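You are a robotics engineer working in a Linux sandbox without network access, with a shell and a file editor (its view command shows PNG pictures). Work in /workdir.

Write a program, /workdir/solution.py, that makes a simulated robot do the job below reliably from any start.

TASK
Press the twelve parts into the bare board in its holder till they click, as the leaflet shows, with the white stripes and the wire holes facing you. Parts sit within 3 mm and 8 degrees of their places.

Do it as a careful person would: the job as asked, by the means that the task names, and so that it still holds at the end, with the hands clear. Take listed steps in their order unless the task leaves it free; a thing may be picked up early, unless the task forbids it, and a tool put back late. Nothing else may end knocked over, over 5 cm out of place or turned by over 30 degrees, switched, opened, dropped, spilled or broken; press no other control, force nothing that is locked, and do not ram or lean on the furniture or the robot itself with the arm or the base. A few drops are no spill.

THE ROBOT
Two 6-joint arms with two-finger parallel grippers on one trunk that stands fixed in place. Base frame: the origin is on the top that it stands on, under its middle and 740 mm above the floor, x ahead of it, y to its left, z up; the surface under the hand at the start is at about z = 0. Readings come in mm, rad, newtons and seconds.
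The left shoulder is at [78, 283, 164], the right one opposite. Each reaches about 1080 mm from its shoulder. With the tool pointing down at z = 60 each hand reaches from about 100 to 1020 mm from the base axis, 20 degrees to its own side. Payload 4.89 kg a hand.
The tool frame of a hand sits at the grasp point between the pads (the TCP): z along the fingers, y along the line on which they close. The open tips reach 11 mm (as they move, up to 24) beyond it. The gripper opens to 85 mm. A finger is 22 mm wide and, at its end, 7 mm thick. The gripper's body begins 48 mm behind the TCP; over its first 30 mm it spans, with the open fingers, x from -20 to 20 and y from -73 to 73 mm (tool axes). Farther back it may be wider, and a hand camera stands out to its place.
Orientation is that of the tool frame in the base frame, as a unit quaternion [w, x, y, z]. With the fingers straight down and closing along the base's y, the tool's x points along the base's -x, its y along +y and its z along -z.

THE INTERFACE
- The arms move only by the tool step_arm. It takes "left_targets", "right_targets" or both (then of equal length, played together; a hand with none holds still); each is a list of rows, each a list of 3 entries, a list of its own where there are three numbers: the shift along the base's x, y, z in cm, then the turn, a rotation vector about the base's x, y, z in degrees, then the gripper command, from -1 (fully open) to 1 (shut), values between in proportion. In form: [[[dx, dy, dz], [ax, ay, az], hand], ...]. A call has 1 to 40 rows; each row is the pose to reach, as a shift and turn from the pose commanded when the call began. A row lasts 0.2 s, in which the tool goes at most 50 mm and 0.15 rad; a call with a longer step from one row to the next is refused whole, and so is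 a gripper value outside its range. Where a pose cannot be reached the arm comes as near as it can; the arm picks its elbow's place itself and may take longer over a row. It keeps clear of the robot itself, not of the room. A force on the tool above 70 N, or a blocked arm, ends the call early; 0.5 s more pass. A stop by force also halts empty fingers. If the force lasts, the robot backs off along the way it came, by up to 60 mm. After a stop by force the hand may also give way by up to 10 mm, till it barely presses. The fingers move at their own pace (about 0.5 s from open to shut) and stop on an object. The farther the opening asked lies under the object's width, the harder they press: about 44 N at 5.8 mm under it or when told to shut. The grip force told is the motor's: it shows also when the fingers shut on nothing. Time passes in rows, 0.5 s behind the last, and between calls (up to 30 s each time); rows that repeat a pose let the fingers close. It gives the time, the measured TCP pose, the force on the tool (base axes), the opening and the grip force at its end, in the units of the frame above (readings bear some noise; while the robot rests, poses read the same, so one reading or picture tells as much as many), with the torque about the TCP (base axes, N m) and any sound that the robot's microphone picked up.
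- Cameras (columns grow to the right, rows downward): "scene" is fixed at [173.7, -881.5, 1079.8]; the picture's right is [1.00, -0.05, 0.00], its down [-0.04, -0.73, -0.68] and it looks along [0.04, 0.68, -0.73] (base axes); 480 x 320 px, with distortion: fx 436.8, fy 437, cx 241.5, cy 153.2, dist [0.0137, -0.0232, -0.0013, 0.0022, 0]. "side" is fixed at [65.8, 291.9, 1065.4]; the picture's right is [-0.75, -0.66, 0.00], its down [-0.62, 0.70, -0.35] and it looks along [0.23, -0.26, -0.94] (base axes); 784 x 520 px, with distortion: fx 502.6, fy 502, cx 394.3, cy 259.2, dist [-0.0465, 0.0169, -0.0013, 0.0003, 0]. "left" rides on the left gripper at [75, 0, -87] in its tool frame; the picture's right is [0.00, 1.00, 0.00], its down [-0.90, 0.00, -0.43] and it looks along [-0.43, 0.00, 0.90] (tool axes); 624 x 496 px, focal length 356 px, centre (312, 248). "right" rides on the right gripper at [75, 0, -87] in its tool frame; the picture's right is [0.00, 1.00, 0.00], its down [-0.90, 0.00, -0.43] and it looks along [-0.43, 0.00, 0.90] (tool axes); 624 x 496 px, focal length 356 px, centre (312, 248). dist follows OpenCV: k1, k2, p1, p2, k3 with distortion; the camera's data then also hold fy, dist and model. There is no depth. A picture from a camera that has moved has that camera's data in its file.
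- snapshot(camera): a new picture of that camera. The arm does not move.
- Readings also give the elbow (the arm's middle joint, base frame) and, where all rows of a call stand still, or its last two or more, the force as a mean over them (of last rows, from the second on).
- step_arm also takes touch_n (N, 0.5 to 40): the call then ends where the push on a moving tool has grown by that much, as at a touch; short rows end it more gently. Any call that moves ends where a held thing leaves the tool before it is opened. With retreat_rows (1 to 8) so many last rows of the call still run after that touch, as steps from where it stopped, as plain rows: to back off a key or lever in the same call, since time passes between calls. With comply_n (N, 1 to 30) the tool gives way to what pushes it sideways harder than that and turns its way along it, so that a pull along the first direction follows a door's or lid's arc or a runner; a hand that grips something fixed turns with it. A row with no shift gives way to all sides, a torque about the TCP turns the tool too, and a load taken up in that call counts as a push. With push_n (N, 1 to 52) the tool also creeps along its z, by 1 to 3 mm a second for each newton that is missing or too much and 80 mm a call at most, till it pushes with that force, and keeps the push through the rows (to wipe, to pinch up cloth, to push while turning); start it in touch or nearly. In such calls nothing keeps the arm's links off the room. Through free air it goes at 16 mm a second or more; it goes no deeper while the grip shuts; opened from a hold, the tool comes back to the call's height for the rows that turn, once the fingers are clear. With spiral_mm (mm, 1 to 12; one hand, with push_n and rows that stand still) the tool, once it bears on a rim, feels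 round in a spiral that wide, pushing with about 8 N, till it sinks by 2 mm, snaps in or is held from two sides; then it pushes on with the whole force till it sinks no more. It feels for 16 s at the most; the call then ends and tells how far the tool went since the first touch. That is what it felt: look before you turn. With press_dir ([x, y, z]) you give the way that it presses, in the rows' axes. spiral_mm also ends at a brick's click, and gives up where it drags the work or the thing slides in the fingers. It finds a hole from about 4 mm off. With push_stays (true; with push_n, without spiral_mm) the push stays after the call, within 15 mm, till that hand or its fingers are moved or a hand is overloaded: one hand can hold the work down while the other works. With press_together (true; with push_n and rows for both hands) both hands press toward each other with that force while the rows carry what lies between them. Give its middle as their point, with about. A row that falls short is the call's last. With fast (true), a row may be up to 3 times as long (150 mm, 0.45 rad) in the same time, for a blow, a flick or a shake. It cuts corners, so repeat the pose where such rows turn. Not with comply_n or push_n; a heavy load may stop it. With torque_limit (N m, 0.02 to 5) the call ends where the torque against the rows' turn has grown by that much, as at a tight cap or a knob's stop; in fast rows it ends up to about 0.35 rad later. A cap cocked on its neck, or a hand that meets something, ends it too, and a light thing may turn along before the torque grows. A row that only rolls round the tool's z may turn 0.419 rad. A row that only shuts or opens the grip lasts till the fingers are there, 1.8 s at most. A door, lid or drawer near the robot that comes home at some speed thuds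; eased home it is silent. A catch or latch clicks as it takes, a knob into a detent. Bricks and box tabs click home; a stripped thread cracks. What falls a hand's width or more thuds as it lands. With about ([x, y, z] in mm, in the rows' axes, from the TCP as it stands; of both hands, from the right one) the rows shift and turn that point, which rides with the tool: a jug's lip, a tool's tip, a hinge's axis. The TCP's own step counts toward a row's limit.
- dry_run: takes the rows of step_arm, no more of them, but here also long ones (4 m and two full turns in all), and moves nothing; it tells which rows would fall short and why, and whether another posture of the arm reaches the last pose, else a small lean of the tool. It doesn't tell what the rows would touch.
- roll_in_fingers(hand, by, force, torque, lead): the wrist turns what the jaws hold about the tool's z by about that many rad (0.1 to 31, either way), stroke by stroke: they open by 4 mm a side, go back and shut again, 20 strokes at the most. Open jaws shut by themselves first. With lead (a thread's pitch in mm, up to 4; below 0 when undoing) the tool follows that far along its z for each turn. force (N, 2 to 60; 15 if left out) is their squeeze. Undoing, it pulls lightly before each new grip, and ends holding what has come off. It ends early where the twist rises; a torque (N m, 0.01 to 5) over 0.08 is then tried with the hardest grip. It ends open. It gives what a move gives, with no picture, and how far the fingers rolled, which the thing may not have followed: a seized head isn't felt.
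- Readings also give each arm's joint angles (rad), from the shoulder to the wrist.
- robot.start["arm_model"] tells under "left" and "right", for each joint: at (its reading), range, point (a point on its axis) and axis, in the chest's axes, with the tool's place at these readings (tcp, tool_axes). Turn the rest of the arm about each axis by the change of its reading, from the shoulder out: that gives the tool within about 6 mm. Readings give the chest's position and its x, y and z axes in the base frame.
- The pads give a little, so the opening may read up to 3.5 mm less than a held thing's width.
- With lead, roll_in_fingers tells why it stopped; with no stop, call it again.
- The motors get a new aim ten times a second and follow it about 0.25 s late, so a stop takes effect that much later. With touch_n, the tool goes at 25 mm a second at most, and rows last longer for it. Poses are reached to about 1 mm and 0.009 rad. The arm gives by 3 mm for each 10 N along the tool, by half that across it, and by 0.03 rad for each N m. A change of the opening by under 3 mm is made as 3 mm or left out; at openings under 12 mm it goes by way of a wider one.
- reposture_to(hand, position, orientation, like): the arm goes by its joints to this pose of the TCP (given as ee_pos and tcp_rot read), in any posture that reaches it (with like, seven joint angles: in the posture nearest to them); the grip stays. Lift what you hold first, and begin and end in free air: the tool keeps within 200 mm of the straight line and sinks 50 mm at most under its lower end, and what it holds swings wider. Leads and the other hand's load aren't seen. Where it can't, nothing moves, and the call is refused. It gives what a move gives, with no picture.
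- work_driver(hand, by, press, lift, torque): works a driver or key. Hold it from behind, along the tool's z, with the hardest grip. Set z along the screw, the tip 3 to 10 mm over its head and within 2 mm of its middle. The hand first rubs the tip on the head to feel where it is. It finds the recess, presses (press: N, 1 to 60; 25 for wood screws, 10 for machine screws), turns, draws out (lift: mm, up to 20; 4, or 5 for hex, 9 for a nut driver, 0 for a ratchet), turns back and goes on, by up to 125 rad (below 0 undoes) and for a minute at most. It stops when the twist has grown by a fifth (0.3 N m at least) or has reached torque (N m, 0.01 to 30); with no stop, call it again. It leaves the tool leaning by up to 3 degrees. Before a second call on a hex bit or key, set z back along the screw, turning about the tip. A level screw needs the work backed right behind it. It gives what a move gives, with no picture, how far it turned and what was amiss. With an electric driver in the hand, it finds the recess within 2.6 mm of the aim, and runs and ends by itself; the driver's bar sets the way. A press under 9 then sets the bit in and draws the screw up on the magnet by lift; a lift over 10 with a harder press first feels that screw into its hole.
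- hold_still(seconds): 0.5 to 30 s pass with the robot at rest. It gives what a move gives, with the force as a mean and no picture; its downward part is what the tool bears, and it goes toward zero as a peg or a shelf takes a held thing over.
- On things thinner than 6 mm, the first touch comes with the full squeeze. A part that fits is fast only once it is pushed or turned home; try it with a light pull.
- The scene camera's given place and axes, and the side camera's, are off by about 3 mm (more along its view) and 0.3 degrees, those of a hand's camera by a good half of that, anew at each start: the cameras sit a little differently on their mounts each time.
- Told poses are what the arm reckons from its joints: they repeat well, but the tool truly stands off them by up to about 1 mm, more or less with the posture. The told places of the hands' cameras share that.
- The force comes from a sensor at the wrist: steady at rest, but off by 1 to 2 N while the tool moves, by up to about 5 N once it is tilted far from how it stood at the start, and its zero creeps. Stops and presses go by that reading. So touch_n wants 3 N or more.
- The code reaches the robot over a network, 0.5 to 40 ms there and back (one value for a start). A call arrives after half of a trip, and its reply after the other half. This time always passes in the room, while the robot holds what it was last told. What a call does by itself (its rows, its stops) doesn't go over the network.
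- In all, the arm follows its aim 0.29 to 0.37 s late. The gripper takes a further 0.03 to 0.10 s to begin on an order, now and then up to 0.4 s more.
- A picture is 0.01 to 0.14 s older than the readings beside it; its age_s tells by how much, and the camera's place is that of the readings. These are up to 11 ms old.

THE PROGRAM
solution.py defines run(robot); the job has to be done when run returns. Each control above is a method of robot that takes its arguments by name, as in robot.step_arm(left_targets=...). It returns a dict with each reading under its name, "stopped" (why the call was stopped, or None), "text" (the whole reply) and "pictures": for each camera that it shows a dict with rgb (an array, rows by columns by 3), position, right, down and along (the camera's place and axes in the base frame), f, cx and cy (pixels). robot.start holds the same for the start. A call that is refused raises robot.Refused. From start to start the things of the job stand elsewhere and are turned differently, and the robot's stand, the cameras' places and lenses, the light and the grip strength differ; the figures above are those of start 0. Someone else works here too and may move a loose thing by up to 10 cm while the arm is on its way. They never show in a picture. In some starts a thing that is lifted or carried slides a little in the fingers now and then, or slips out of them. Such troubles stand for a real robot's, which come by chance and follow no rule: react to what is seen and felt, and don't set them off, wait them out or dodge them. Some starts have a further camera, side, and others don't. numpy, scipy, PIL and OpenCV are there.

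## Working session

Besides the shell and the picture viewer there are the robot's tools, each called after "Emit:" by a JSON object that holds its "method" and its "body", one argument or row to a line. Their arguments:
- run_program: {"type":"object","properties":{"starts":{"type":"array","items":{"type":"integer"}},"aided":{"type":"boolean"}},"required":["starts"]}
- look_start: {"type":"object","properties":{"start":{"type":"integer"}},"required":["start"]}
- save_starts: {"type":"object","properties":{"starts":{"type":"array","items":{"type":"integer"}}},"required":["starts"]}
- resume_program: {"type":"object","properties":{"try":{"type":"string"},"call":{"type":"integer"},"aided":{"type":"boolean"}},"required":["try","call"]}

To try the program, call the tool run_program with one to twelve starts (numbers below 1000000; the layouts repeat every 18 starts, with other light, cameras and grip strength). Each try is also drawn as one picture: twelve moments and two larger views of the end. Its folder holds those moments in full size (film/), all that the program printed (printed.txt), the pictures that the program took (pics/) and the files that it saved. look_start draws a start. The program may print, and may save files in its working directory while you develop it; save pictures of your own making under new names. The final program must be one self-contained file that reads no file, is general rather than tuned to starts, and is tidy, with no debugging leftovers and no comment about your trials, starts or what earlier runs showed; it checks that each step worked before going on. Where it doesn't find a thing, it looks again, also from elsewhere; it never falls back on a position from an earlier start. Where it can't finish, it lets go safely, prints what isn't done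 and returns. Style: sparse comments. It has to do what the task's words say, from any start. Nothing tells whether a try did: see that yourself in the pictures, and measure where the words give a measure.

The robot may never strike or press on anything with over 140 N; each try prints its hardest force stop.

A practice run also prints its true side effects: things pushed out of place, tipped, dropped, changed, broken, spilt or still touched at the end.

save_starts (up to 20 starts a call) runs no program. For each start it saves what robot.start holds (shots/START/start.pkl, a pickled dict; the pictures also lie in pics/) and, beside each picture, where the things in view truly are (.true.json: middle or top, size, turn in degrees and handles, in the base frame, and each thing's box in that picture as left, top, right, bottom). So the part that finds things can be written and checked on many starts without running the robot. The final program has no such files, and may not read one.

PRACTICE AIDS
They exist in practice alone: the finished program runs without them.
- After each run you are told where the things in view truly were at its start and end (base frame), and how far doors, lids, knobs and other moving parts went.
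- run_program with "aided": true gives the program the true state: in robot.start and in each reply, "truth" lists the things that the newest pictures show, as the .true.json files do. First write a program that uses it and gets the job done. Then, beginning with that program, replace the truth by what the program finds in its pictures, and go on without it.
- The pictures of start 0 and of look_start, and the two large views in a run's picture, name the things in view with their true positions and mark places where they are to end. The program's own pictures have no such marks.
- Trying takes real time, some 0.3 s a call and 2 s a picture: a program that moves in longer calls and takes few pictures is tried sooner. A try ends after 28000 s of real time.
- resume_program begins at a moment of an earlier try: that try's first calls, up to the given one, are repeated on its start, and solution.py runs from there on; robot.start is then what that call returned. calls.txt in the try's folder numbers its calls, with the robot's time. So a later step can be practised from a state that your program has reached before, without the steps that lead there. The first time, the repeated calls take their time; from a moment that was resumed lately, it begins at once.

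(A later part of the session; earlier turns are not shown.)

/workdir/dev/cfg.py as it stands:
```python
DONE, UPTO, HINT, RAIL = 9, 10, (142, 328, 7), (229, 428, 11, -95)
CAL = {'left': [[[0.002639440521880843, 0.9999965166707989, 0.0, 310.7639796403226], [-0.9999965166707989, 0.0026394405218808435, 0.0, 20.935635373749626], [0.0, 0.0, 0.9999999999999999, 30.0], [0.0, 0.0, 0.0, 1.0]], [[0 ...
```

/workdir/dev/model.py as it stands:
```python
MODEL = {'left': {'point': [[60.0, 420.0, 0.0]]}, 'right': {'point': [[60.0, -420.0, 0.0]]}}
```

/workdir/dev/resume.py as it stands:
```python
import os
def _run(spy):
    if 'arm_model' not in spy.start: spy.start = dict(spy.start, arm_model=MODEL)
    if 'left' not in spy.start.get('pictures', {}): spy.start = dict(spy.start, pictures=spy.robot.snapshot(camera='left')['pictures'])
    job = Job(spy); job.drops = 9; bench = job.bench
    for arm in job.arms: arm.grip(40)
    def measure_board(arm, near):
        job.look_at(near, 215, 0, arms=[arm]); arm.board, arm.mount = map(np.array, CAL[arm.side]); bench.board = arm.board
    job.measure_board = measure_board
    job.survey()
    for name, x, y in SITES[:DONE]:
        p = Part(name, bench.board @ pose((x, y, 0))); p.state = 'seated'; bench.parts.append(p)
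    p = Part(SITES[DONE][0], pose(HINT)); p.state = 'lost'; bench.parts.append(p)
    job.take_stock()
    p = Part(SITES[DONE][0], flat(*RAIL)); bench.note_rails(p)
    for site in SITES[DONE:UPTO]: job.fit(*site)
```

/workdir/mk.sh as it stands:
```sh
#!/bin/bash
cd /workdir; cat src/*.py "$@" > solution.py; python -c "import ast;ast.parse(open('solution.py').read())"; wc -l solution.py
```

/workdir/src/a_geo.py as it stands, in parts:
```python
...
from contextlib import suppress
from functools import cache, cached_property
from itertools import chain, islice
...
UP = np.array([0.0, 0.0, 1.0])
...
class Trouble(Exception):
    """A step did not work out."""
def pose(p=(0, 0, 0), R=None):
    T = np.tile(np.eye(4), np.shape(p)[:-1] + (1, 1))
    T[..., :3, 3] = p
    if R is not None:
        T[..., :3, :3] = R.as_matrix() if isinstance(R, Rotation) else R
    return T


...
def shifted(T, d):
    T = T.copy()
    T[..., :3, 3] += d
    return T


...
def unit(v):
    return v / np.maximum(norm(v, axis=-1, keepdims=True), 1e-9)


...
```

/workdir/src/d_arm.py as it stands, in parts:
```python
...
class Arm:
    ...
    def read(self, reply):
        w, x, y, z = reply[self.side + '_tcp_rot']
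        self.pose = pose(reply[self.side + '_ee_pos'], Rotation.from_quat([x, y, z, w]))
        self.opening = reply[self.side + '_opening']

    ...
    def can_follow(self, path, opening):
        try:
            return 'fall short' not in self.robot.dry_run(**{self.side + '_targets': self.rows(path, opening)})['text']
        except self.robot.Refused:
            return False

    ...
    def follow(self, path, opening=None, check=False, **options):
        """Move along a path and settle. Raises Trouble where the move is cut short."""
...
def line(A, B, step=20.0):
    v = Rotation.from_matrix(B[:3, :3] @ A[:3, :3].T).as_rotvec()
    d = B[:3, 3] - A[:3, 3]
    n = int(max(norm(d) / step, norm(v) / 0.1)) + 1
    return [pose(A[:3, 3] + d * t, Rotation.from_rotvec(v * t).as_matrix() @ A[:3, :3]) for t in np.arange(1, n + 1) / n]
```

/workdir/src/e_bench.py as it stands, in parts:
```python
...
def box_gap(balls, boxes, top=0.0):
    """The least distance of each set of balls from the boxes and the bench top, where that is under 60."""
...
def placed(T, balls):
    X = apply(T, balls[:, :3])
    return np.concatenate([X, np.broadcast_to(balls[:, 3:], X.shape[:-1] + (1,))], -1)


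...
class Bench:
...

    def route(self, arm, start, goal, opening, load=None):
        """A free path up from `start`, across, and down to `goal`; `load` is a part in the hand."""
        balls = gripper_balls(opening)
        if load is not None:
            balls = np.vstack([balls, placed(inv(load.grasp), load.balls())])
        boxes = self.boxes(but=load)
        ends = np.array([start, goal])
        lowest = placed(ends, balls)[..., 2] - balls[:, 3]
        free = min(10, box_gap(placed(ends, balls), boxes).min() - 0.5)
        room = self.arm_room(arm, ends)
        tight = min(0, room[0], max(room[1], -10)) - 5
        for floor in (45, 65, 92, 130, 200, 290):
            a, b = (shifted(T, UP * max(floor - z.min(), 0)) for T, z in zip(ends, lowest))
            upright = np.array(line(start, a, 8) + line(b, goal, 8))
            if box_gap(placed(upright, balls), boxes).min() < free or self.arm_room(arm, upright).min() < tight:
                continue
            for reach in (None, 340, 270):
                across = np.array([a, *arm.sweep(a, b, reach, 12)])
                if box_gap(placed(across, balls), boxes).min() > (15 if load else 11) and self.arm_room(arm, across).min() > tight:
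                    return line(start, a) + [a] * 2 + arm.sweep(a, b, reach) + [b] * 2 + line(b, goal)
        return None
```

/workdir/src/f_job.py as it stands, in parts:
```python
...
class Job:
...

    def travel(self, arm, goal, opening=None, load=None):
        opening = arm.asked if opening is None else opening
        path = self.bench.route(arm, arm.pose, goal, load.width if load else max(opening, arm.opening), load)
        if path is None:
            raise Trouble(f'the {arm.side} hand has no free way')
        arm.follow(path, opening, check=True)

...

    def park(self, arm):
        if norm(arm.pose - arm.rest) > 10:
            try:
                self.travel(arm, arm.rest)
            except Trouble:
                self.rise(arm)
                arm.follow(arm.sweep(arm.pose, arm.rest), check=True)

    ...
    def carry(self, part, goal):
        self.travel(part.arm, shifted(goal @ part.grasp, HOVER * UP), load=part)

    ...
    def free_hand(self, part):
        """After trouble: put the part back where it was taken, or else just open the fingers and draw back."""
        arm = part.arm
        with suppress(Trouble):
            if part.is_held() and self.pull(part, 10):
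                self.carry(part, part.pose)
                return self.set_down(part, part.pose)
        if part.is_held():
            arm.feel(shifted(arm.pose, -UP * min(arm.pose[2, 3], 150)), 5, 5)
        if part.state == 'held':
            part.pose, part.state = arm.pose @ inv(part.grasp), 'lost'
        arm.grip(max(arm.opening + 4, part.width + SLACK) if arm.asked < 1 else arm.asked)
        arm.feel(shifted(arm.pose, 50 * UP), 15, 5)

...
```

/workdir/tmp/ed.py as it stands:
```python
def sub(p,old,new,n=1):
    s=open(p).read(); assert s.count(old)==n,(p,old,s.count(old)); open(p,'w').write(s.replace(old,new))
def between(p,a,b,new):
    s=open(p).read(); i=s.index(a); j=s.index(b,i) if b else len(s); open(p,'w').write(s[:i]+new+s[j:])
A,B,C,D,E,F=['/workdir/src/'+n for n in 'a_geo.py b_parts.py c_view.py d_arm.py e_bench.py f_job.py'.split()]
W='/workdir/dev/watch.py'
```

```bash
cd /workdir && cat runs/027_start87/dev.txt | sed 's/  */ /g' | cut -c1-130
```

```text
trays ['[262 360 0] yaw 85 tilt 0', '[328 -317 0] yaw 86 tilt 0'] leaflet [580 -57 0] yaw -81 tilt 0
 exam True 0.64 v7 [229 428 11] yaw -94 tilt 0 err [-0.3 -0.4 0.6] yaw -0.5 tilt -0.0 call 91
 exam True 0.62 v7 [289 -313 12] yaw -94 tilt 0 err [ 0. -0.4 -0.3] yaw 0.4 tilt 0.0 call 116
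 hunt blue relay [[142.0, 328.0, 17.0]]
 dry left hand would fall short: row 14, 15, 16, 17, 18, 19, 20, 21, 22, 23, 24, 25, 26, 27 (row 14: the arm would meet the robot'
 dry left hand would fall short: row 14, 15, 16, 17, 18, 19, 20, 21, 22, 23, 24, 25, 26, 27, 28, 29 (row 14: the arm would meet th
 tile 0.70 [142. 328. 6.] 0.70 [142. 328. 6.]
 exam True 0.70 v7 [147 337 7] yaw -28 tilt 91 err [-0.3 -1. 1.5] yaw 0.6 tilt -0.9 call 162
stock 12 {} call 162 t 1514
 STOCK blue relay [147 337 7] yaw -28 tilt 91 err [-0.3 -1. 1.5] yaw 0.6 tilt -0.9
 dry left hand would fall short: row 13, 14, 15, 16, 17 (row 13: the arm would meet the robot's body; short by 24.0 mm and 0.0 rad
 dry left hand would fall short: row 14, 15, 16, 17, 18 (row 14: the arm would meet the robot's body; short by 27.0 mm and 0.0 rad
 dry left hand would fall short: row 14, 15 (row 14: the arm would meet the robot's body; short by 27.0 mm and 0.0 rad; no clear p
 dry left hand would fall short: row 13, 14, 15, 16, 17 (row 13: the arm would meet the robot's body; short by 26.0 mm and 0.0 rad
 dry left hand would fall short: row 13, 14 (row 13: the arm would meet the robot's body; short by 26.0 mm and 0.0 rad; no clear p
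 dry left hand would fall short: row 10, 11, 12, 13, 14 (row 10: the arm would meet the robot's body; short by 26.0 mm and 0.0 rad
 dry left hand would fall short: row 10, 11 (row 10: the arm would meet the robot's body; short by 26.0 mm and 0.0 rad; no clear p
== blue relay left w 28+6 lean 30>60 cost 92.8 DETOUR [410 261 15] yaw 135 tilt 90 call 171 t 1532 cpu 10
 pre s 0.82 d [-2.2 1.1 -0.4] a 1.9 err [ 2. -2.1 2. ] yaw 0.8 tilt -1.1 open 28.3
the left hand has no free way
 hover s 0.76 d [1. 0.2 0.7] a 0.1 err [ 1.7 -1.8 1.4] yaw 1.0 tilt -1.0
 !! 184 1555 ["stopped in row 6 (left hand): the force on the tool changed by as much as was asked; the commanded pose now lies on
 set_down 6
trays ['[261 359 0] yaw 85 tilt 0', '[327 -317 0] yaw 86 tilt 0'] leaflet [579 -56 -0] yaw -81 tilt 0
 hunt blue relay [[140.0, 329.0, 6.0]]
 dry left hand would fall short: row 4, 5, 6, 7, 8, 9, 10, 11, 12, 13, 14, 15, 16, 17, 18, 19, 20 (row 4: the arm would meet the r
 dry left hand would fall short: row 4, 5, 6, 7, 8, 9, 10, 11, 12, 13, 14, 15, 16, 17, 18, 19 (row 4: the arm would meet the robot
 dry left hand would fall short: row 4, 5, 6, 7, 8, 9, 10, 11, 12, 13, 14, 15, 16, 17, 18 (row 4: the arm would meet the robot's b
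 dry left hand would fall short: row 4, 5, 6, 7, 8, 9, 10, 11, 12, 13, 14, 15, 16, 17, 18 (row 4: the arm would meet the robot's b
 dry left hand would fall short: row 4, 5, 6, 7, 8, 9, 10, 11, 12, 13, 14, 15, 16, 17 (row 4: the arm would meet the robot's body;
 dry left hand would fall short: row 4, 5, 6, 7, 8, 9, 10, 11, 12, 13, 14, 15, 16, 17 (row 4: the arm would meet the robot's body;
 dry left hand would fall short: row 4, 5, 6, 7, 8, 9, 10, 11, 12, 13, 14, 15, 16 (row 4: the arm would meet the robot's body; sho
 dry left hand would fall short: row 4, 5, 6, 7, 8, 9, 10, 11, 12, 13, 14, 15, 16 (row 4: the arm would meet the robot's body; sho
 tile 0.69 [142. 328. 5.] 0.68 [142. 328. 6.]
 exam True 0.72 v7 [147 337 7] yaw -27 tilt 91 err [-0.1 -0.8 1.3] yaw -0.3 tilt -1.2 call 280
stock 12 {} call 280 t 1726
 STOCK blue relay [147 337 7] yaw -27 tilt 91 err [-0.1 -0.8 1.3] yaw -0.3 tilt -1.2
 dry left hand would fall short: row 12, 13, 14, 15, 16, 17, 18, 19, 20, 21 (row 12: the arm would meet the robot's body; short by
== blue relay left w 28+6 lean 30>30 cost 86.3 DETOUR [410 261 8] yaw 90 tilt 90 call 283 t 1744 cpu 8
 pre s 0.80 d [-2. 1. -0.5] a 2.2 err [ 2. -1.9 1.8] yaw 0.2 tilt -1.4 open 28.3
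the left hand has no free way
 !! 291 1758 ["stopped in row 7 (left hand): the force on the tool changed by as much as was asked; the commanded pose now lies on
 !! 293 1762 ["left hand out of reach, approached as far as the arm can: row 6 (row 6: the arm would meet the robot's body; short 
 dry left hand would fall short: row 1, 2, 3 (row 1: the arm would meet the robot's body; short by 20.0 mm and 0.0 rad; another po
 dry left hand would fall short: row 1, 2, 3, 4, 5, 6, 7, 8, 9, 10, 11 (row 1: the arm would meet the robot's body; short by 33.0 
no blue relay is to be found
 dry left hand would fall short: row 1, 2, 3 (row 1: the arm would meet the robot's body; short by 20.0 mm and 0.0 rad; another po
 dry left hand would fall short: row 1, 2, 3, 4, 5, 6, 7, 8, 9, 10, 11 (row 1: the arm would meet the robot's body; short by 33.0 
no blue relay is to be found
 dry left hand would fall short: row 1, 2, 3 (row 1: the arm would meet the robot's body; short by 20.0 mm and 0.0 rad; another po
 dry left hand would fall short: row 1, 2, 3, 4, 5, 6, 7, 8, 9, 10, 11 (row 1: the arm would meet the robot's body; short by 33.0 
no blue relay is to be found
 dry left hand would fall short: row 1, 2, 3 (row 1: the arm would meet the robot's body; short by 20.0 mm and 0.0 rad; another po
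 dry left hand would fall short: row 1, 2, 3, 4, 5, 6, 7, 8, 9, 10, 11 (row 1: the arm would meet the robot's body; short by 33.0 
Traceback (most recent call last):
 File "solution.py", line 1559, in run
 try: _run(spy); print('END', spy.time, 'cpu', time.process_time())
 ~~~~^^^^^
 File "solution.py", line 1580, in _run
 for site in SITES[DONE:UPTO]: job.fit(*site)
 ~~~~~~~^^^^^^^
 File "solution.py", line 1416, in fit
 raise Trouble(f'the {name} cannot be fitted')
<run_path>.Trouble: the blue relay cannot be fitted
```

```bash
cd /workdir && python - <<'E'
exec(open('/workdir/tmp/ed.py').read())
sub(E,'''    def route(self, arm, start, goal, opening, load=None):
        """A free path up from `start`, across, and down to `goal`; `load` is a part in the hand."""''','''    def route(self, arm, start, goal, opening, load=None, give=0):
        """A free path up from `start`, across, and down to `goal`; `load` is a part in the hand, `give` narrows the margins."""''')
sub(E,"free = min(10, box_gap(placed(ends, balls), boxes).min() - 0.5)","free = min(10 - give, box_gap(placed(ends, balls), boxes).min() - 0.5)")
sub(E,"tight = min(0, room[0], max(room[1], -10)) - 5","tight = min(0, room[0], max(room[1], -10)) - 5 - give\n        clearance = (15 if load else 11) - give")
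sub(E,"> (15 if load else 11) and","> clearance and")
between(F,"    def travel(self","    def park(self",'''    def travel(self, arm, goal, opening, load=None):
        route = partial(self.bench.route, arm, arm.pose, goal, load.width if load else max(opening, arm.opening), load)
        path = route() or load and route(give=5)
        if not path:
            raise Trouble(f'the {arm.side} hand has no free way')
        arm.follow(path, opening, check=True)

    def rise(self, arm):
        """Go up to a safe height; where the arm's own shoulder is in the way, slant away from it."""
        height, away = max(350 - arm.pose[2, 3], 0), unit((arm.pose[:3, 3] - arm.base) * [1, 1, 0])
        for slant in (0, 0.25, 0.5):
            path = line(arm.pose, shifted(arm.pose, height * UP + slant * min(height, 200) * away), 35)
            if arm.can_follow(path, arm.asked):
                return arm.follow(path)
        raise Trouble(f'the {arm.side} hand cannot rise')

''')
sub(F,"self.travel(arm, arm.rest)","self.travel(arm, arm.rest, arm.asked)")
sub(F,"HOVER * UP), load=part)","HOVER * UP), part.arm.asked, part)")
sub(A,"import cache, cached_property","import cache, cached_property, partial")
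sub(F,"""                    with suppress(Trouble):
                        self.free_hand(part)
""","""                    with suppress(Trouble):
                        self.free_hand(part)
                    with suppress(Trouble):
                        self.rise(part.arm)
""")
E
grep -n "travel(" src/*.py dev/*.py | cut -c1-150; ./mk.sh dev/aid.py dev/watch.py dev/model.py dev/cfg.py dev/resume.py
```

```text
src/f_job.py:14:    def travel(self, arm, goal, opening, load=None):
src/f_job.py:33:                self.travel(arm, arm.rest, arm.asked)
src/f_job.py:58:                    self.travel(self.arms[k], T[i], 85)
src/f_job.py:222:        self.travel(arm, part.pose @ part.grasp @ BACK, part.width + slack)
src/f_job.py:251:        self.travel(part.arm, shifted(goal @ part.grasp, HOVER * UP), part.arm.asked, part)
dev/collect.py:48:                    take = part.pose @ part.grasp; job.travel(arm, take @ BACK, part.width + SLACK); arm.follow(line(arm.pose, take,
1589 solution.py
```

Emit:
{"method": "resume_program", "body": {
  "try": "025_start87",
  "call": 635,
  "aided": true
}}

```text
start 87: the program ran to its end; ended at 1904 s after 351 calls; force stops 0; side effects: none; picture: runs/028_start87/film.png
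truly, at the start (base frame, mm): black capacitor middle [305.0, 421.0, 31.0], turned -95.0 degrees; black capacitor middle [360.0, -387.0, 31.0], turned 176.0 degrees; yellow transformer middle [294.0, 286.0, 27.0], turned -5.0 degrees; heat sink middle [370.0, -251.0, 28.0], turned -94.0 degrees; copper choke middle [218.0, 292.0, 26.0], turned -95.0 degrees; red film capacitor middle [294.0, -245.0, 19.0], turned -4.0 degrees; brown capacitor middle [223.0, 360.0, 23.0], turned -5.0 degrees; brown capacitor middle [365.0, -319.0, 23.0], turned -94.0 degrees; blue relay middle [299.0, 354.0, 21.0], turned -95.0 degrees; blue relay middle [284.0, -381.0, 21.0], turned -94.0 degrees; orange terminal block middle [229.0, 428.0, 20.0], turned -95.0 degrees; grey terminal block middle [289.0, -313.0, 20.0], turned -94.0 degrees; leaflet middle [577.0, -57.0, 133.0], turned -81.0 degrees; left parts tray middle [261.0, 357.0, 6.0], turned -95.0 degrees; right parts tray middle [327.0, -316.0, 6.0], turned -94.0 degrees
truly, at the end (base frame, mm): black capacitor middle [358.0, 110.0, 50.0], turned -89.0 degrees; black capacitor middle [358.0, 64.0, 50.0], turned -90.0 degrees; yellow transformer middle [356.0, 12.0, 46.0], turned -90.0 degrees; heat sink middle [362.0, -55.0, 47.0], turned -90.0 degrees; copper choke middle [306.0, 104.0, 45.0], turned -91.0 degrees; red film capacitor middle [306.0, 50.0, 38.0], turned 90.0 degrees; brown capacitor middle [310.0, -60.0, 42.0], turned -89.0 degrees; brown capacitor middle [310.0, -16.0, 42.0], turned -90.0 degrees; blue relay middle [258.0, -2.0, 40.0], turned 90.0 degrees; blue relay middle [258.0, 50.0, 40.0], turned -90.0 degrees; orange terminal block middle [229.0, 428.0, 20.0], turned -95.0 degrees; grey terminal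 block middle [289.0, -313.0, 20.0], turned -94.0 degrees; leaflet middle [577.0, -57.0, 133.0], turned -81.0 degrees; right parts tray middle [327.0, -316.0, 6.0], turned -94.0 degrees; left parts tray middle [261.0, 357.0, 6.0], turned -95.0 degrees
```

```bash
cd /workdir && cat runs/028_start87/dev.txt | sed 's/  */ /g' | cut -c1-130 | tail -n +10
```

```text
 STOCK blue relay [147 337 7] yaw -27 tilt 91 err [-0.4 -1. 1.5] yaw 0.5 tilt -0.8
 dry left hand would fall short: row 13, 14, 15, 16, 17 (row 13: the arm would meet the robot's body; short by 24.0 mm and 0.0 rad
 dry left hand would fall short: row 14, 15, 16, 17, 18 (row 14: the arm would meet the robot's body; short by 27.0 mm and 0.0 rad
 dry left hand would fall short: row 14, 15 (row 14: the arm would meet the robot's body; short by 27.0 mm and 0.0 rad; no clear p
 dry left hand would fall short: row 10, 11, 12, 13, 14 (row 10: the arm would meet the robot's body; short by 26.0 mm and 0.0 rad
 dry left hand would fall short: row 10, 11 (row 10: the arm would meet the robot's body; short by 26.0 mm and 0.0 rad; no clear p
 dry left hand would fall short: row 13, 14, 15, 16, 17 (row 13: the arm would meet the robot's body; short by 26.0 mm and 0.0 rad
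 dry left hand would fall short: row 13, 14 (row 13: the arm would meet the robot's body; short by 26.0 mm and 0.0 rad; no clear p
== blue relay left w 28+6 lean 30>60 cost 91.7 DETOUR [410 261 15] yaw 135 tilt 90 call 171 t 1529 cpu 10
 pre s 0.78 d [-2.3 0.9 -0.5] a 1.9 err [ 2. -2. 2.] yaw 0.9 tilt -1.1 open 28.3
 hover s 0.80 d [ 1.7 -1.3 1.3] a 0.1 err [-0.5 -1.1 3.1] yaw -39.3 tilt -0.9
 !! 184 1556 ["stopped in row 5 (left hand): the force on the tool changed by as much as was asked; the commanded pose now lies on
 !! 185 1557 ["stopped in row 1 (left hand): the force on the tool changed by as much as was asked; the commanded pose now lies on
 set_down 6
 exam False 0.32 v7 [410 246 0] yaw 104 tilt 93 err [ -0.5 -10.9 8.3] yaw -12.7 tilt -2.9 call 210
the blue relay is not where it was put
trays ['[261 359 0] yaw 85 tilt 0', '[327 -317 -0] yaw 86 tilt 0'] leaflet [579 -55 0] yaw -81 tilt 0
 hunt blue relay [[419.0, 247.0, -0.0]]
 tile 0.72 [421. 237. 5.] 0.72 [420. 237. 5.]
 exam True 0.64 v7 [410 237 7] yaw 92 tilt 90 err [-1. -1. 1.] yaw -0.9 tilt -0.4 call 293
stock 12 {} call 293 t 1767
 STOCK blue relay [410 237 7] yaw 92 tilt 90 err [-1. -1. 1.] yaw -0.9 tilt -0.4
== blue relay left w 29+11 lean 30>60 cost 36.1 DETOUR [420 261 4] yaw 0 tilt 0 call 294 t 1767 cpu 4
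 pre s 0.89 d [-2.8 -0. -1.4] a 1.7 err [ 1.8 -0.9 2.2] yaw -0.5 tilt 1.0 open 28.8
 hover s 0.67 d [0.7 1.3 2.4] a 0.1 err [-0.7 1. 4.8] yaw -0.1 tilt 0.9
 !! 310 1819 ["stopped in row 10 (left hand): the force on the tool changed by as much as was asked; the commanded pose now lies o
 set_down 6
 exam True 0.71 v7 [420 264 4] yaw -179 tilt 0 err [-1.1 -0.8 0.5] yaw -1.1 tilt 0.0 call 335
== blue relay left w 16+11 lean 0>0 cost 1.6 call 336 t 1862 cpu 0
 pre s 0.84 d [ 0.2 -0.3 0. ] a 0.9 err [-1.3 -0.5 0.5] yaw -0.2 tilt -0.0 open 16.0
 hover s 0.61 d [ 0.4 -1.9 -3.5] a 0.3 err [-0.7 1.4 4. ] yaw 0.1 tilt 0.7
 press SNAP 4 [-0.6 -1.9 -4. ]
 seat True s 0.72 d [-0.2 -0. 0. ] a 0.7 err [-0.8 -0.8 0.2] yaw -0.2 tilt -0.0
END 1904.3 cpu 125.735584319
```

```bash
cd /workdir && cat mk.sh; ./mk.sh; python -m pyflakes solution.py 2>&1 | head; awk 'length>120 {print FILENAME":"FNR": "$0}' src/*.py
```

```text
#!/bin/bash
cd /workdir; cat src/*.py "$@" > solution.py; python -c "import ast;ast.parse(open('solution.py').read())"; wc -l solution.py
1442 solution.py
python3.13: No module named pyflakes
src/a_geo.py:57:     return np.asarray(X, float) @ np.swapaxes(T[..., :3, :3], -1, -2) + (T[:3, 3] if T.ndim == 2 else T[..., None, :3, 3])
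src/b_parts.py:9:           'paper': (-0.5, 2, 0.19, 0.3, -90, -35), 'brown': (-1.8, -0.5, 0.22, 0.65, -30, 10), 'red': (-1.6, 0.3, 0.5, 2, -20, 10),
src/b_parts.py:140:                 np.vstack([sleeve(-23, 23), cross(0.9), sleeve(-29, 29), cross(0)]), [text(0.65, 24), text(0.445, 40)], 0.42)
src/b_parts.py:152:     return Kind((42, 20, 38), (15, 0), fins + [('grey', block(20.4, 1.5, (0, 37.7))), ('black', block(7, 5.5, (6, 25.6)))])
src/b_parts.py:158:     solids = [('white', block(15.8, 10.3, (0, 2.3))), ('copper', apply(axle, ring)), (None, apply(axle, lathe((6.3, -7.6), (6.3, 7.6))))]
src/b_parts.py:170:         solids += [('black', block(2, (-7.2, -6), (9.4, 16)) + [x, 0, 0]), (None, lathe((2.2, 21), (2.2, 21.9)) + [x, 0, 0])]
src/b_parts.py:172:     return Kind((w, 14, 22), (3.3 * (poles - 1), 0), solids + [(paint, block(w / 2, 7.1, (0, 21.8)))], front=np.vstack(front), plain=0.5)
src/b_parts.py:177:          'red film capacitor': casing(27, 13.2, 20.8, (11, 0), 'red', 6), 'blue relay': casing(29, 16.1, 24, (11, 5), 'blue', 9),
src/c_view.py:36:         link = np.vstack([block(13, (y + 2, y + 22), (z - 46, z - 36)), block(19, (y / 2 + 12, y / 4 + 62), (-76, -68))])
src/c_view.py:79:         u, v, depth = (np.float32(lens @ poses).reshape(-1, 4) @ sight.points).reshape(len(poses), 3, -1).transpose(1, 0, 2)
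src/c_view.py:84:         field = cv2.remap(self.edges(0 if blur < 1 else 2 ** round(np.log2(min(blur, 8)))), u[:, :n], v[:, :n], cv2.INTER_LINEAR)
src/c_view.py:90:         return np.array([edge @ sight.length, paint @ sight.area / 255, glint @ sight.glint, field[..., 2] @ sight.length,
src/c_view.py:120:     return likeness(sum(view.rate(shape.sight(apply(inv(poses[0]), view.camera[:3, 3])), poses, tolerance) for view in views))
src/c_view.py:134:         score = judge(shape, views, moved(steps), 0.6 * norm(spread @ reach) / np.sqrt(len(mean))) - 0.003 * (steps ** 2).sum(1)
src/c_view.py:215:     return shifted(found, -ray * (weight * ray @ moved) / (weight @ ray ** 2 + 0.08)) if score > 0.6 * kind.plain else None
src/c_view.py:239:     score, T = search(LEAFLET, views, spread_over(places, turn('z', heading(board)) @ headings(-32, 33, 4)), level(8, 2), 4)[0]
src/c_view.py:246:     turns = [*(turn('x', a) for a in (0, 21, -21, 180)), *(turn('x', 90) @ headings(0, 360, 30 if kind.rounded else 90))]
src/c_view.py:264:     flips = (np.array(ends[:2 if kind.rounded else 6])[:, None] @ headings(0, 360, 15 if kind.rounded else 90)).reshape(-1, 4, 4)
src/c_view.py:281:     return cv2.matchTemplate(image @ np.float32([0.5, 0.2, 0.3]), ring, cv2.TM_CCOEFF_NORMED), U[n:-n, n:-n], V[n:-n, n:-n]
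src/c_view.py:335:             terms.append((view.project(apply(board, holes), view.told @ twist((x[3:9] + own) * scale)) - pixels).ravel() / 0.15)
src/d_arm.py:26:     body = [[0, 0, -68, 24], [0, 0, -100, 39], [0, 0, -135, 42], [80, 12, -97, 21], [80, -12, -97, 21], [55, 0, -118, 20]]
src/d_arm.py:31:     """The tool pose whose camera sees a point toward `yaw`, `pitch` degrees off the vertical, `high` above the middle."""
src/d_arm.py:90:         lift = np.arctan2(u, v) - np.arccos(np.clip((UPPER_ARM ** 2 + d ** 2 - FOREARM ** 2) / (2 * UPPER_ARM * d), -1, 1))
src/d_arm.py:98:         inner = (rod(shoulder - 140 * UP, shoulder + 10 * UP, 97, 4) + rod(shoulder + 70 * inward, shoulder + 145 * inward, 87, 3)
src/d_arm.py:170:         return self.step(self.rows([self.pose] * rows, 0), push_n=force, press_dir=[0, 0, -1], **options)['stopped'] or ''
src/d_arm.py:190:     return [pose(A[:3, 3] + d * t, Rotation.from_rotvec(v * t).as_matrix() @ A[:3, :3]) for t in np.arange(1, n + 1) / n]
src/e_bench.py:53:         ways = lattice(sides, span(3 * cramped, 3), heights, span(90 if endwise else 150, 10), [-2, 2, 6, 10][bool(endwise):])
src/e_bench.py:59:         found.append((frame @ T[hold >= 8] @ pose((0, 0, -tip(width))), np.full((hold >= 8).sum(), width), weak[hold >= 8]))
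src/e_bench.py:83:         return np.c_[lattice([-half[0], half[0]], [-half[1], half[1]], [0, half[2] + 2, 2 * half[2] + 4]), np.full(12, 4.5)]
src/e_bench.py:102:             boxes += [Box(self.board @ pose((0, 0, -15)), (136, 96, 15)), Box(self.board @ pose((0, 0, -27)), (152, 98, 3))]
src/e_bench.py:153:             room[widths == width] = np.min([box_gap(placed(at, gripper_balls(width)[:15] * [1, s, 1, 1]), boxes) for s in (1, -1)] +
src/e_bench.py:158:         """For each arm and each tool pose: how awkward it is to grip or let go there; infinite where it can't be done."""
src/e_bench.py:201:         cost = np.min([abs(norm(spots - arm.base, axis=1) - 400) for arm in self.arms], 0) + norm(spots - part.middle, axis=1) / 4
src/e_bench.py:218:             plans = [plan for plan in self.plans(part, part.pose, places, limit, cramped) if cost_from(plan.goal, ends) < 60]
src/e_bench.py:235:         """A free path up from `start`, across, and down to `goal`; `load` is a part in the hand, `give` narrows the margins."""
src/f_job.py:49:             free = (self.bench.arm_room(arm, T, True) > 8) & (box_gap(placed(T, gripper_balls(85)), self.bench.boxes()) > 15)
src/f_job.py:111:         return Counter(name for name, _, _ in SITES) - Counter(part.name for part in self.bench.parts if part.state != 'lost')
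src/f_job.py:173:             for part in islice((part for part in parts if bench.bears(part) and all(norm(part.middle - m) > 15 for m in seen)), 2):
```

```bash
cd /workdir && ls && wc -l src/*.py && cat mk.sh && awk 'length>120 {print FILENAME":"FNR": "length}' src/*.py | wc -l
```

```text
dev
mk.sh
pics
runs
shots
solution.py
src
start0
tmp
   93 src/a_geo.py
  181 src/b_parts.py
  339 src/c_view.py
  191 src/d_arm.py
  255 src/e_bench.py
  383 src/f_job.py
 1442 total
#!/bin/bash
cd /workdir; cat src/*.py "$@" > solution.py; python -c "import ast;ast.parse(open('solution.py').read())"; wc -l solution.py
38
```

```bash
cd /workdir && cat src/a_geo.py src/b_parts.py
```

```text
"""Press the twelve parts of the mains supply board into their places, in the leaflet's order.

Lengths are in mm. A pose is a 4 x 4 matrix. The board and the parts have x to the right, y to the
back and z up; a part's origin is the middle of its underside.
"""
from collections import Counter, namedtuple
from contextlib import suppress
from functools import cache, cached_property, partial
from itertools import chain, islice

import cv2
import numpy as np
from numpy.linalg import inv, norm
from scipy.optimize import least_squares
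from scipy.spatial import ConvexHull, cKDTree
from scipy.spatial.transform import Rotation

BOARD_Z = 30.0
RAIL_Z = 11.0
PIN = 4.5
UP = np.array([0.0, 0.0, 1.0])

# The leaflet's steps 2 to 7: kind of part and its place on the board.
SITES = [('black capacitor', -90, 48), ('black capacitor', -44, 48),
         ('yellow transformer', 8, 46), ('heat sink', 75, 52),
         ('copper choke', -84, -4), ('red film capacitor', -30, -4),
         ('brown capacitor', 36, 0), ('brown capacitor', 80, 0),
         ('blue relay', -30, -52), ('blue relay', 22, -52),
         ('orange terminal block', -84, -56), ('grey terminal block', 80, -56)]


class Trouble(Exception):
    """A step did not work out."""


def pose(p=(0, 0, 0), R=None):
    T = np.tile(np.eye(4), np.shape(p)[:-1] + (1, 1))
    T[..., :3, 3] = p
    if R is not None:
        T[..., :3, :3] = R.as_matrix() if isinstance(R, Rotation) else R
    return T


def flat(x, y, z=0.0, degrees=0.0):
    return pose((x, y, z), Rotation.from_euler('z', degrees, degrees=True))


def turn(axis, degrees):
    return pose(R=Rotation.from_euler(axis, degrees, degrees=True))


def twist(v):
    return pose(v[..., :3], Rotation.from_rotvec(v[..., 3:]))


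def apply(T, X):
    return np.asarray(X, float) @ np.swapaxes(T[..., :3, :3], -1, -2) + (T[:3, 3] if T.ndim == 2 else T[..., None, :3, 3])


def shifted(T, d):
    T = T.copy()
    T[..., :3, 3] += d
    return T


def heading(T):
    return np.degrees(np.arctan2(T[1, 0], T[0, 0]))


def tilt(T):
    return np.degrees(np.arccos(np.clip(T[..., 2, 2], -1, 1)))


def angle(A, B):
    return np.degrees(Rotation.from_matrix(A[:3, :3].T @ B[:3, :3]).magnitude())


def alike(A, B, distance, degrees):
    return norm(A[:3, 3] - B[:3, 3]) < distance and angle(A, B) < degrees


def unit(v):
    return v / np.maximum(norm(v, axis=-1, keepdims=True), 1e-9)


def lattice(*axes):
    return np.stack(np.meshgrid(*axes, indexing='ij'), -1).reshape(-1, len(axes)).astype(float)


def span(half, step):
    n = int(half / step + 1e-6)
    return np.arange(-n, n + 1) * step



# ---------------------------------------------------------------- the things

Sight = namedtuple('Sight', 'points length area paint glint')
# Ranges of brightness, saturation (both logarithmic, against the bench top) and hue.
PAINTS = {'black': (-3, -1.25, 0, 0.5, -180, 180), 'tray': (-1.5, -0.7, 0, 0.1, -180, 180),
          'grey': (-0.8, 2, 0, 0.12, -180, 180), 'white': (-0.3, 2, 0, 0.2, -180, 180),
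          'paper': (-0.5, 2, 0.19, 0.3, -90, -35), 'brown': (-1.8, -0.5, 0.22, 0.65, -30, 10), 'red': (-1.6, 0.3, 0.5, 2, -20, 10),
          'orange': (-1.3, 0.2, 0.6, 1.3, -58, -35), 'yellow': (-1.3, 0.5, 0.55, 2, -90, -72),
          'copper': (-1.4, 0.3, 0.3, 0.85, -95, -35), 'blue': (-1.6, 0.5, 0.25, 1.5, 110, 160)}


def block(x, y, z):
    """A box's corners from its three ranges; a single number stands for plus and minus itself."""
    return lattice(*[(-a, a) if np.isscalar(a) else a for a in (x, y, z)])


def lathe(*profile, degrees=np.arange(0, 360, 12)):
    a = np.radians(degrees)
    return np.vstack([np.c_[r * np.sin(a), -r * np.cos(a), z + 0 * a] for r, z in profile])


def scatter(sizes, step):
    """Evenly spaced samples over pieces of these sizes: the piece of each, and how far into it."""
    ends = np.cumsum(sizes)
    at = np.arange(step / 2, ends[-1], step)
    piece = np.searchsorted(ends, at)
    return piece, ((ends[piece] - at) / sizes[piece])[:, None]


class Shape:
    """How a thing looks: points on the edges and faces of its convex, painted solids.

    `glints` are points of fine, light detail (print, pins), each with its normal, or zeros if it shows all round.
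    """

    def __init__(self, solids, glints=None):
        self.glints = np.zeros((0, 6)) if glints is None else glints
        self.corners = corners = np.vstack([solid for _, solid in solids] + [self.glints[:, :3]])
        self.middle, self.radius = (corners.min(0) + corners.max(0)) / 2, norm(np.ptp(corners, axis=0)) / 2
        self.planes, edges, faces, paints = [], [], [], []
        for paint, solid in solids:
            hull = ConvexHull(solid)
            triangles, normals = solid[hull.simplices], hull.equations[:, :3]
            self.planes.append(np.unique(hull.equations.round(5), axis=0).astype(np.float32))
            for k in range(3):
                other = normals[hull.neighbors[:, k]]
                real = (hull.neighbors[:, k] > np.arange(len(other))) & ((normals * other).sum(1) < 0.9999)
                edges.append(np.stack([triangles[:, k - 1], triangles[:, k - 2], normals, other], 1)[real])
            if paint:
                faces.append(np.concatenate([triangles, normals[:, None]], 1))
                paints += [list(PAINTS).index(paint)] * len(normals)
        edges, faces, step = np.vstack(edges), np.vstack(faces), self.radius / 30
        i, t = scatter(norm(edges[:, 1] - edges[:, 0], axis=1), step)
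        a, b, left, right = edges[i].transpose(1, 0, 2)
        self.edges = a + t * (b - a), unit(b - a), left, right
        i, t = scatter(norm(np.cross(faces[:, 1] - faces[:, 0], faces[:, 2] - faces[:, 0]), axis=1) / 2, 8 * step ** 2)
        a, b, c, normals = faces[i].transpose(1, 0, 2)
        across = np.arange(len(i))[:, None] * 0.618 % 1
        self.faces = a + np.sqrt(t) * (b - a + across * (c - b)), normals, np.array(paints)[i]

    def unhidden(self, X, eye):
        X, free = X.astype(np.float32), np.ones(len(X), bool)
        for planes in self.planes:
            near = planes[:, :3] @ X.T + planes[:, 3:] + 0.02
            far = (planes[:, :3] @ eye + planes[:, 3]).astype(np.float32)[:, None]
            cut = near / (near - far + 1e-9)
            free &= np.where(near > 0, np.where(far > 0, 2, cut), 0).max(0) > np.where(far > 0, cut, 1).min(0)
        return free

    def sight(self, eye, most=400):
        """The points that an eye at this place sees, each with its share of the whole."""
        X, along, left, right = self.edges
        ray = unit(eye - X)
        facing = ((ray * left).sum(1) > 0.02).astype(int) + ((ray * right).sum(1) > 0.02)
        sharp = (left * right).sum(1) < 0.5
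        e = np.flatnonzero((facing == 1) | (sharp & (facing == 2)))
        e = e[self.unhidden(X[e], eye)]
        e = e[::len(e) // most + 1]
        length = norm(np.cross(ray[e], along[e]), axis=1)
        Y, normals, paint = self.faces
        area = (unit(eye - Y) * normals).sum(1)
        f = np.flatnonzero(area > 0.05)
        f = f[self.unhidden(Y[f], eye)]
        f, share = (f[::len(f) // most + 1], 1) if len(f) else ([area.argmax()], 0)
        Z, normals = self.glints[:, :3], self.glints[:, 3:]
        glint = ((unit(eye - Z) * normals).sum(1) + ~normals.any(1)) * self.unhidden(Z, eye)
        g = glint > 0.15
        points = np.vstack([X[e], X[e] + along[e], Y[f], Z[g]])
        return Sight(*map(np.float32, (np.c_[points, np.ones(len(points))].T, length / length.sum(),
                                       share * area[f] / area[f].sum(), paint[f], glint[g] / len(Z))))

    @cache
    def rough_sight(self, direction):
        return self.sight(self.middle + 10 * self.radius * unit(np.array(direction, float)), 70)


class Kind(Shape):
    """A sort of part.

    `grips` gives, for a grip along x and along y: width, half length, bottom and top. `front` holds pairs of a light
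    and a dark point, with their normals, that tell the part's front. `lines` holds closer pairs, for round parts.
    `plain` is the least score at which the part counts as plainly seen.
    """

    def __init__(self, size, pins, solids, grips=None, front=None, lines=None, label=(), plain=0.39):
        self.size, self.front, self.lines, self.rounded = np.array(size, float), front, lines, lines is not None
        self.plain, (w, d, h) = plain, size
        self.grips = grips or [(w, d / 2, 0, h), (d, w / 2, 0, h)]
        self.pins = np.unique(lattice([-pins[0], pins[0]], [-pins[1], pins[1]], [0]) + 0.0, axis=0)
        if label:
            shanks = np.vstack([self.pins - [0, 0, z] for z in np.linspace(1.5, PIN, 12 // len(self.pins))])
            super().__init__(solids, np.vstack([np.c_[shanks, 0 * shanks], *label]))
        else:
            super().__init__(solids + [(None, block(0.6, 0.6, (-PIN, 0.5)) + pin) for pin in self.pins])


def capacitor(r, h, pin, paint):
    shoulder = (r, h - 0.11 * r), (0.915 * r, h)
    stripe = lathe((r - 1, 1.4), (r + 0.1, 1.4), *np.add(shoulder, 0.1), (0.72 * r, h + 0.1), degrees=span(26, 13))
    solids = [(paint, lathe((r - 0.6, 0), (r, 0.6), *shoulder)), ('white', stripe),
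              ('grey', lathe((0.735 * r, h - 1), (0.735 * r, h + 0.15))),
              (None, block(r / 2, 0.45, (h, h + 0.2))), (None, block(0.45, r / 2, (h, h + 0.25)))]

    def sleeve(*degrees):
        return np.c_[lathe((r, 0.2 * h), (r, 0.5 * h), (r, 0.8 * h), (0.81 * r, h), (0.89 * r, h), degrees=degrees),
                     lathe((1, 0), (1, 0), (1, 0), (0, 1), (0, 1), degrees=degrees)]

    def cross(aside):
        arm = lattice(np.linspace(0.25, 0.5, 3) * r, [-aside, aside], [h])
        return np.c_[np.vstack([apply(turn('z', a), arm) for a in range(0, 360, 90)]), np.tile(UP, (24, 1))]

    def text(z, half):
        degrees = 97 + span(half, 8)
        return np.c_[lathe((r + 0.1, z * h), degrees=degrees), lathe((1, 0), degrees=degrees)]

    return Kind((2 * r, 2 * r, h), (pin, 0), solids, [(2 * r, 2, 1, h - 1)] * 2,
                np.vstack([sleeve(-14, -4, 4, 14), sleeve(-38, -44, 44, 38)]),
                np.vstack([sleeve(-23, 23), cross(0.9), sleeve(-29, 29), cross(0)]), [text(0.65, 24), text(0.445, 40)], 0.42)


def transformer():
    coil = np.vstack([block(13, 14, (8.7, 30.3)), block(10, 17, (8.7, 30.3))])
    solids = [('black', block(20.2, 17, (0, 3.8))), ('black', block(21, 8.5, (3, 36))), ('yellow', coil),
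              ('yellow', block(21.2, 6.25, (3.8, 36.2))), ('black', block(14, 17.1, (30, 30.7)))]
    return Kind((42, 34, 36), (15, 12), solids, [(42, 8.5, 0, 36), (34, 11, 8, 31)], plain=0.36)


def heat_sink():
    fins = [(None, block(0.9, 10, (0, 37.8)) + [x, 0, 0]) for x in (-20.4, -15, -9.7, 9.7, 15, 20.4)]
    return Kind((42, 20, 38), (15, 0), fins + [('grey', block(20.4, 1.5, (0, 37.7))), ('black', block(7, 5.5, (6, 25.6)))])


def choke():
    axle = pose((0, 0, 19)) @ turn('x', 90)
    ring = lathe((13.6, -7.5), (15.6, -5.9), (15.6, 5.9), (13.6, 7.5))
    solids = [('white', block(15.8, 10.3, (0, 2.3))), ('copper', apply(axle, ring)), (None, apply(axle, lathe((6.3, -7.6), (6.3, 7.6))))]
    return Kind((32, 20, 35), (12, 6), solids, [(31, 7.5, 15, 24), (15, 12, 8, 32)], plain=0.35)


def casing(w, d, h, pins, paint, text):
    label = lattice(np.linspace(-text, text, 7), [-1, 1], [h + 0.1], [0], [0], [1])
    return Kind((w, d, h), pins, [(paint, block(w / 2, d / 2, (0, h)))], label=[label], plain=0.5)


def terminal(poles, paint):
    w, solids = 6.7 * poles, []
    for x in span(w / 2, 6.7):
        solids += [('black', block(2, (-7.2, -6), (9.4, 16)) + [x, 0, 0]), (None, lathe((2.2, 21), (2.2, 21.9)) + [x, 0, 0])]
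    front = [lattice(span(w / 2, 6.7), [-7.1], heights, [0], [-1], [0]) for heights in ((4.5, 6), (12, 13.5))]
    return Kind((w, 14, 22), (3.3 * (poles - 1), 0), solids + [(paint, block(w / 2, 7.1, (0, 21.8)))], front=np.vstack(front), plain=0.5)


KINDS = {'black capacitor': capacitor(13.5, 45, 5, 'black'), 'brown capacitor': capacitor(9.1, 27.7, 4, 'brown'),
         'yellow transformer': transformer(), 'heat sink': heat_sink(), 'copper choke': choke(),
         'red film capacitor': casing(27, 13.2, 20.8, (11, 0), 'red', 6), 'blue relay': casing(29, 16.1, 24, (11, 5), 'blue', 9),
         'orange terminal block': terminal(3, 'orange'), 'grey terminal block': terminal(5, 'grey')}
HOLES = np.vstack([KINDS[name].pins + [x, y, 0] for name, x, y in SITES])
TRAY = Shape([('tray', np.vstack([block(105, 69, (0, 8)), block(99, 75, (0, 8))]))])
LEAFLET = Shape([('paper', np.vstack([block(210, 96, (0, 0.5)), block(210, (38, 39), (264, 265))]))])
```

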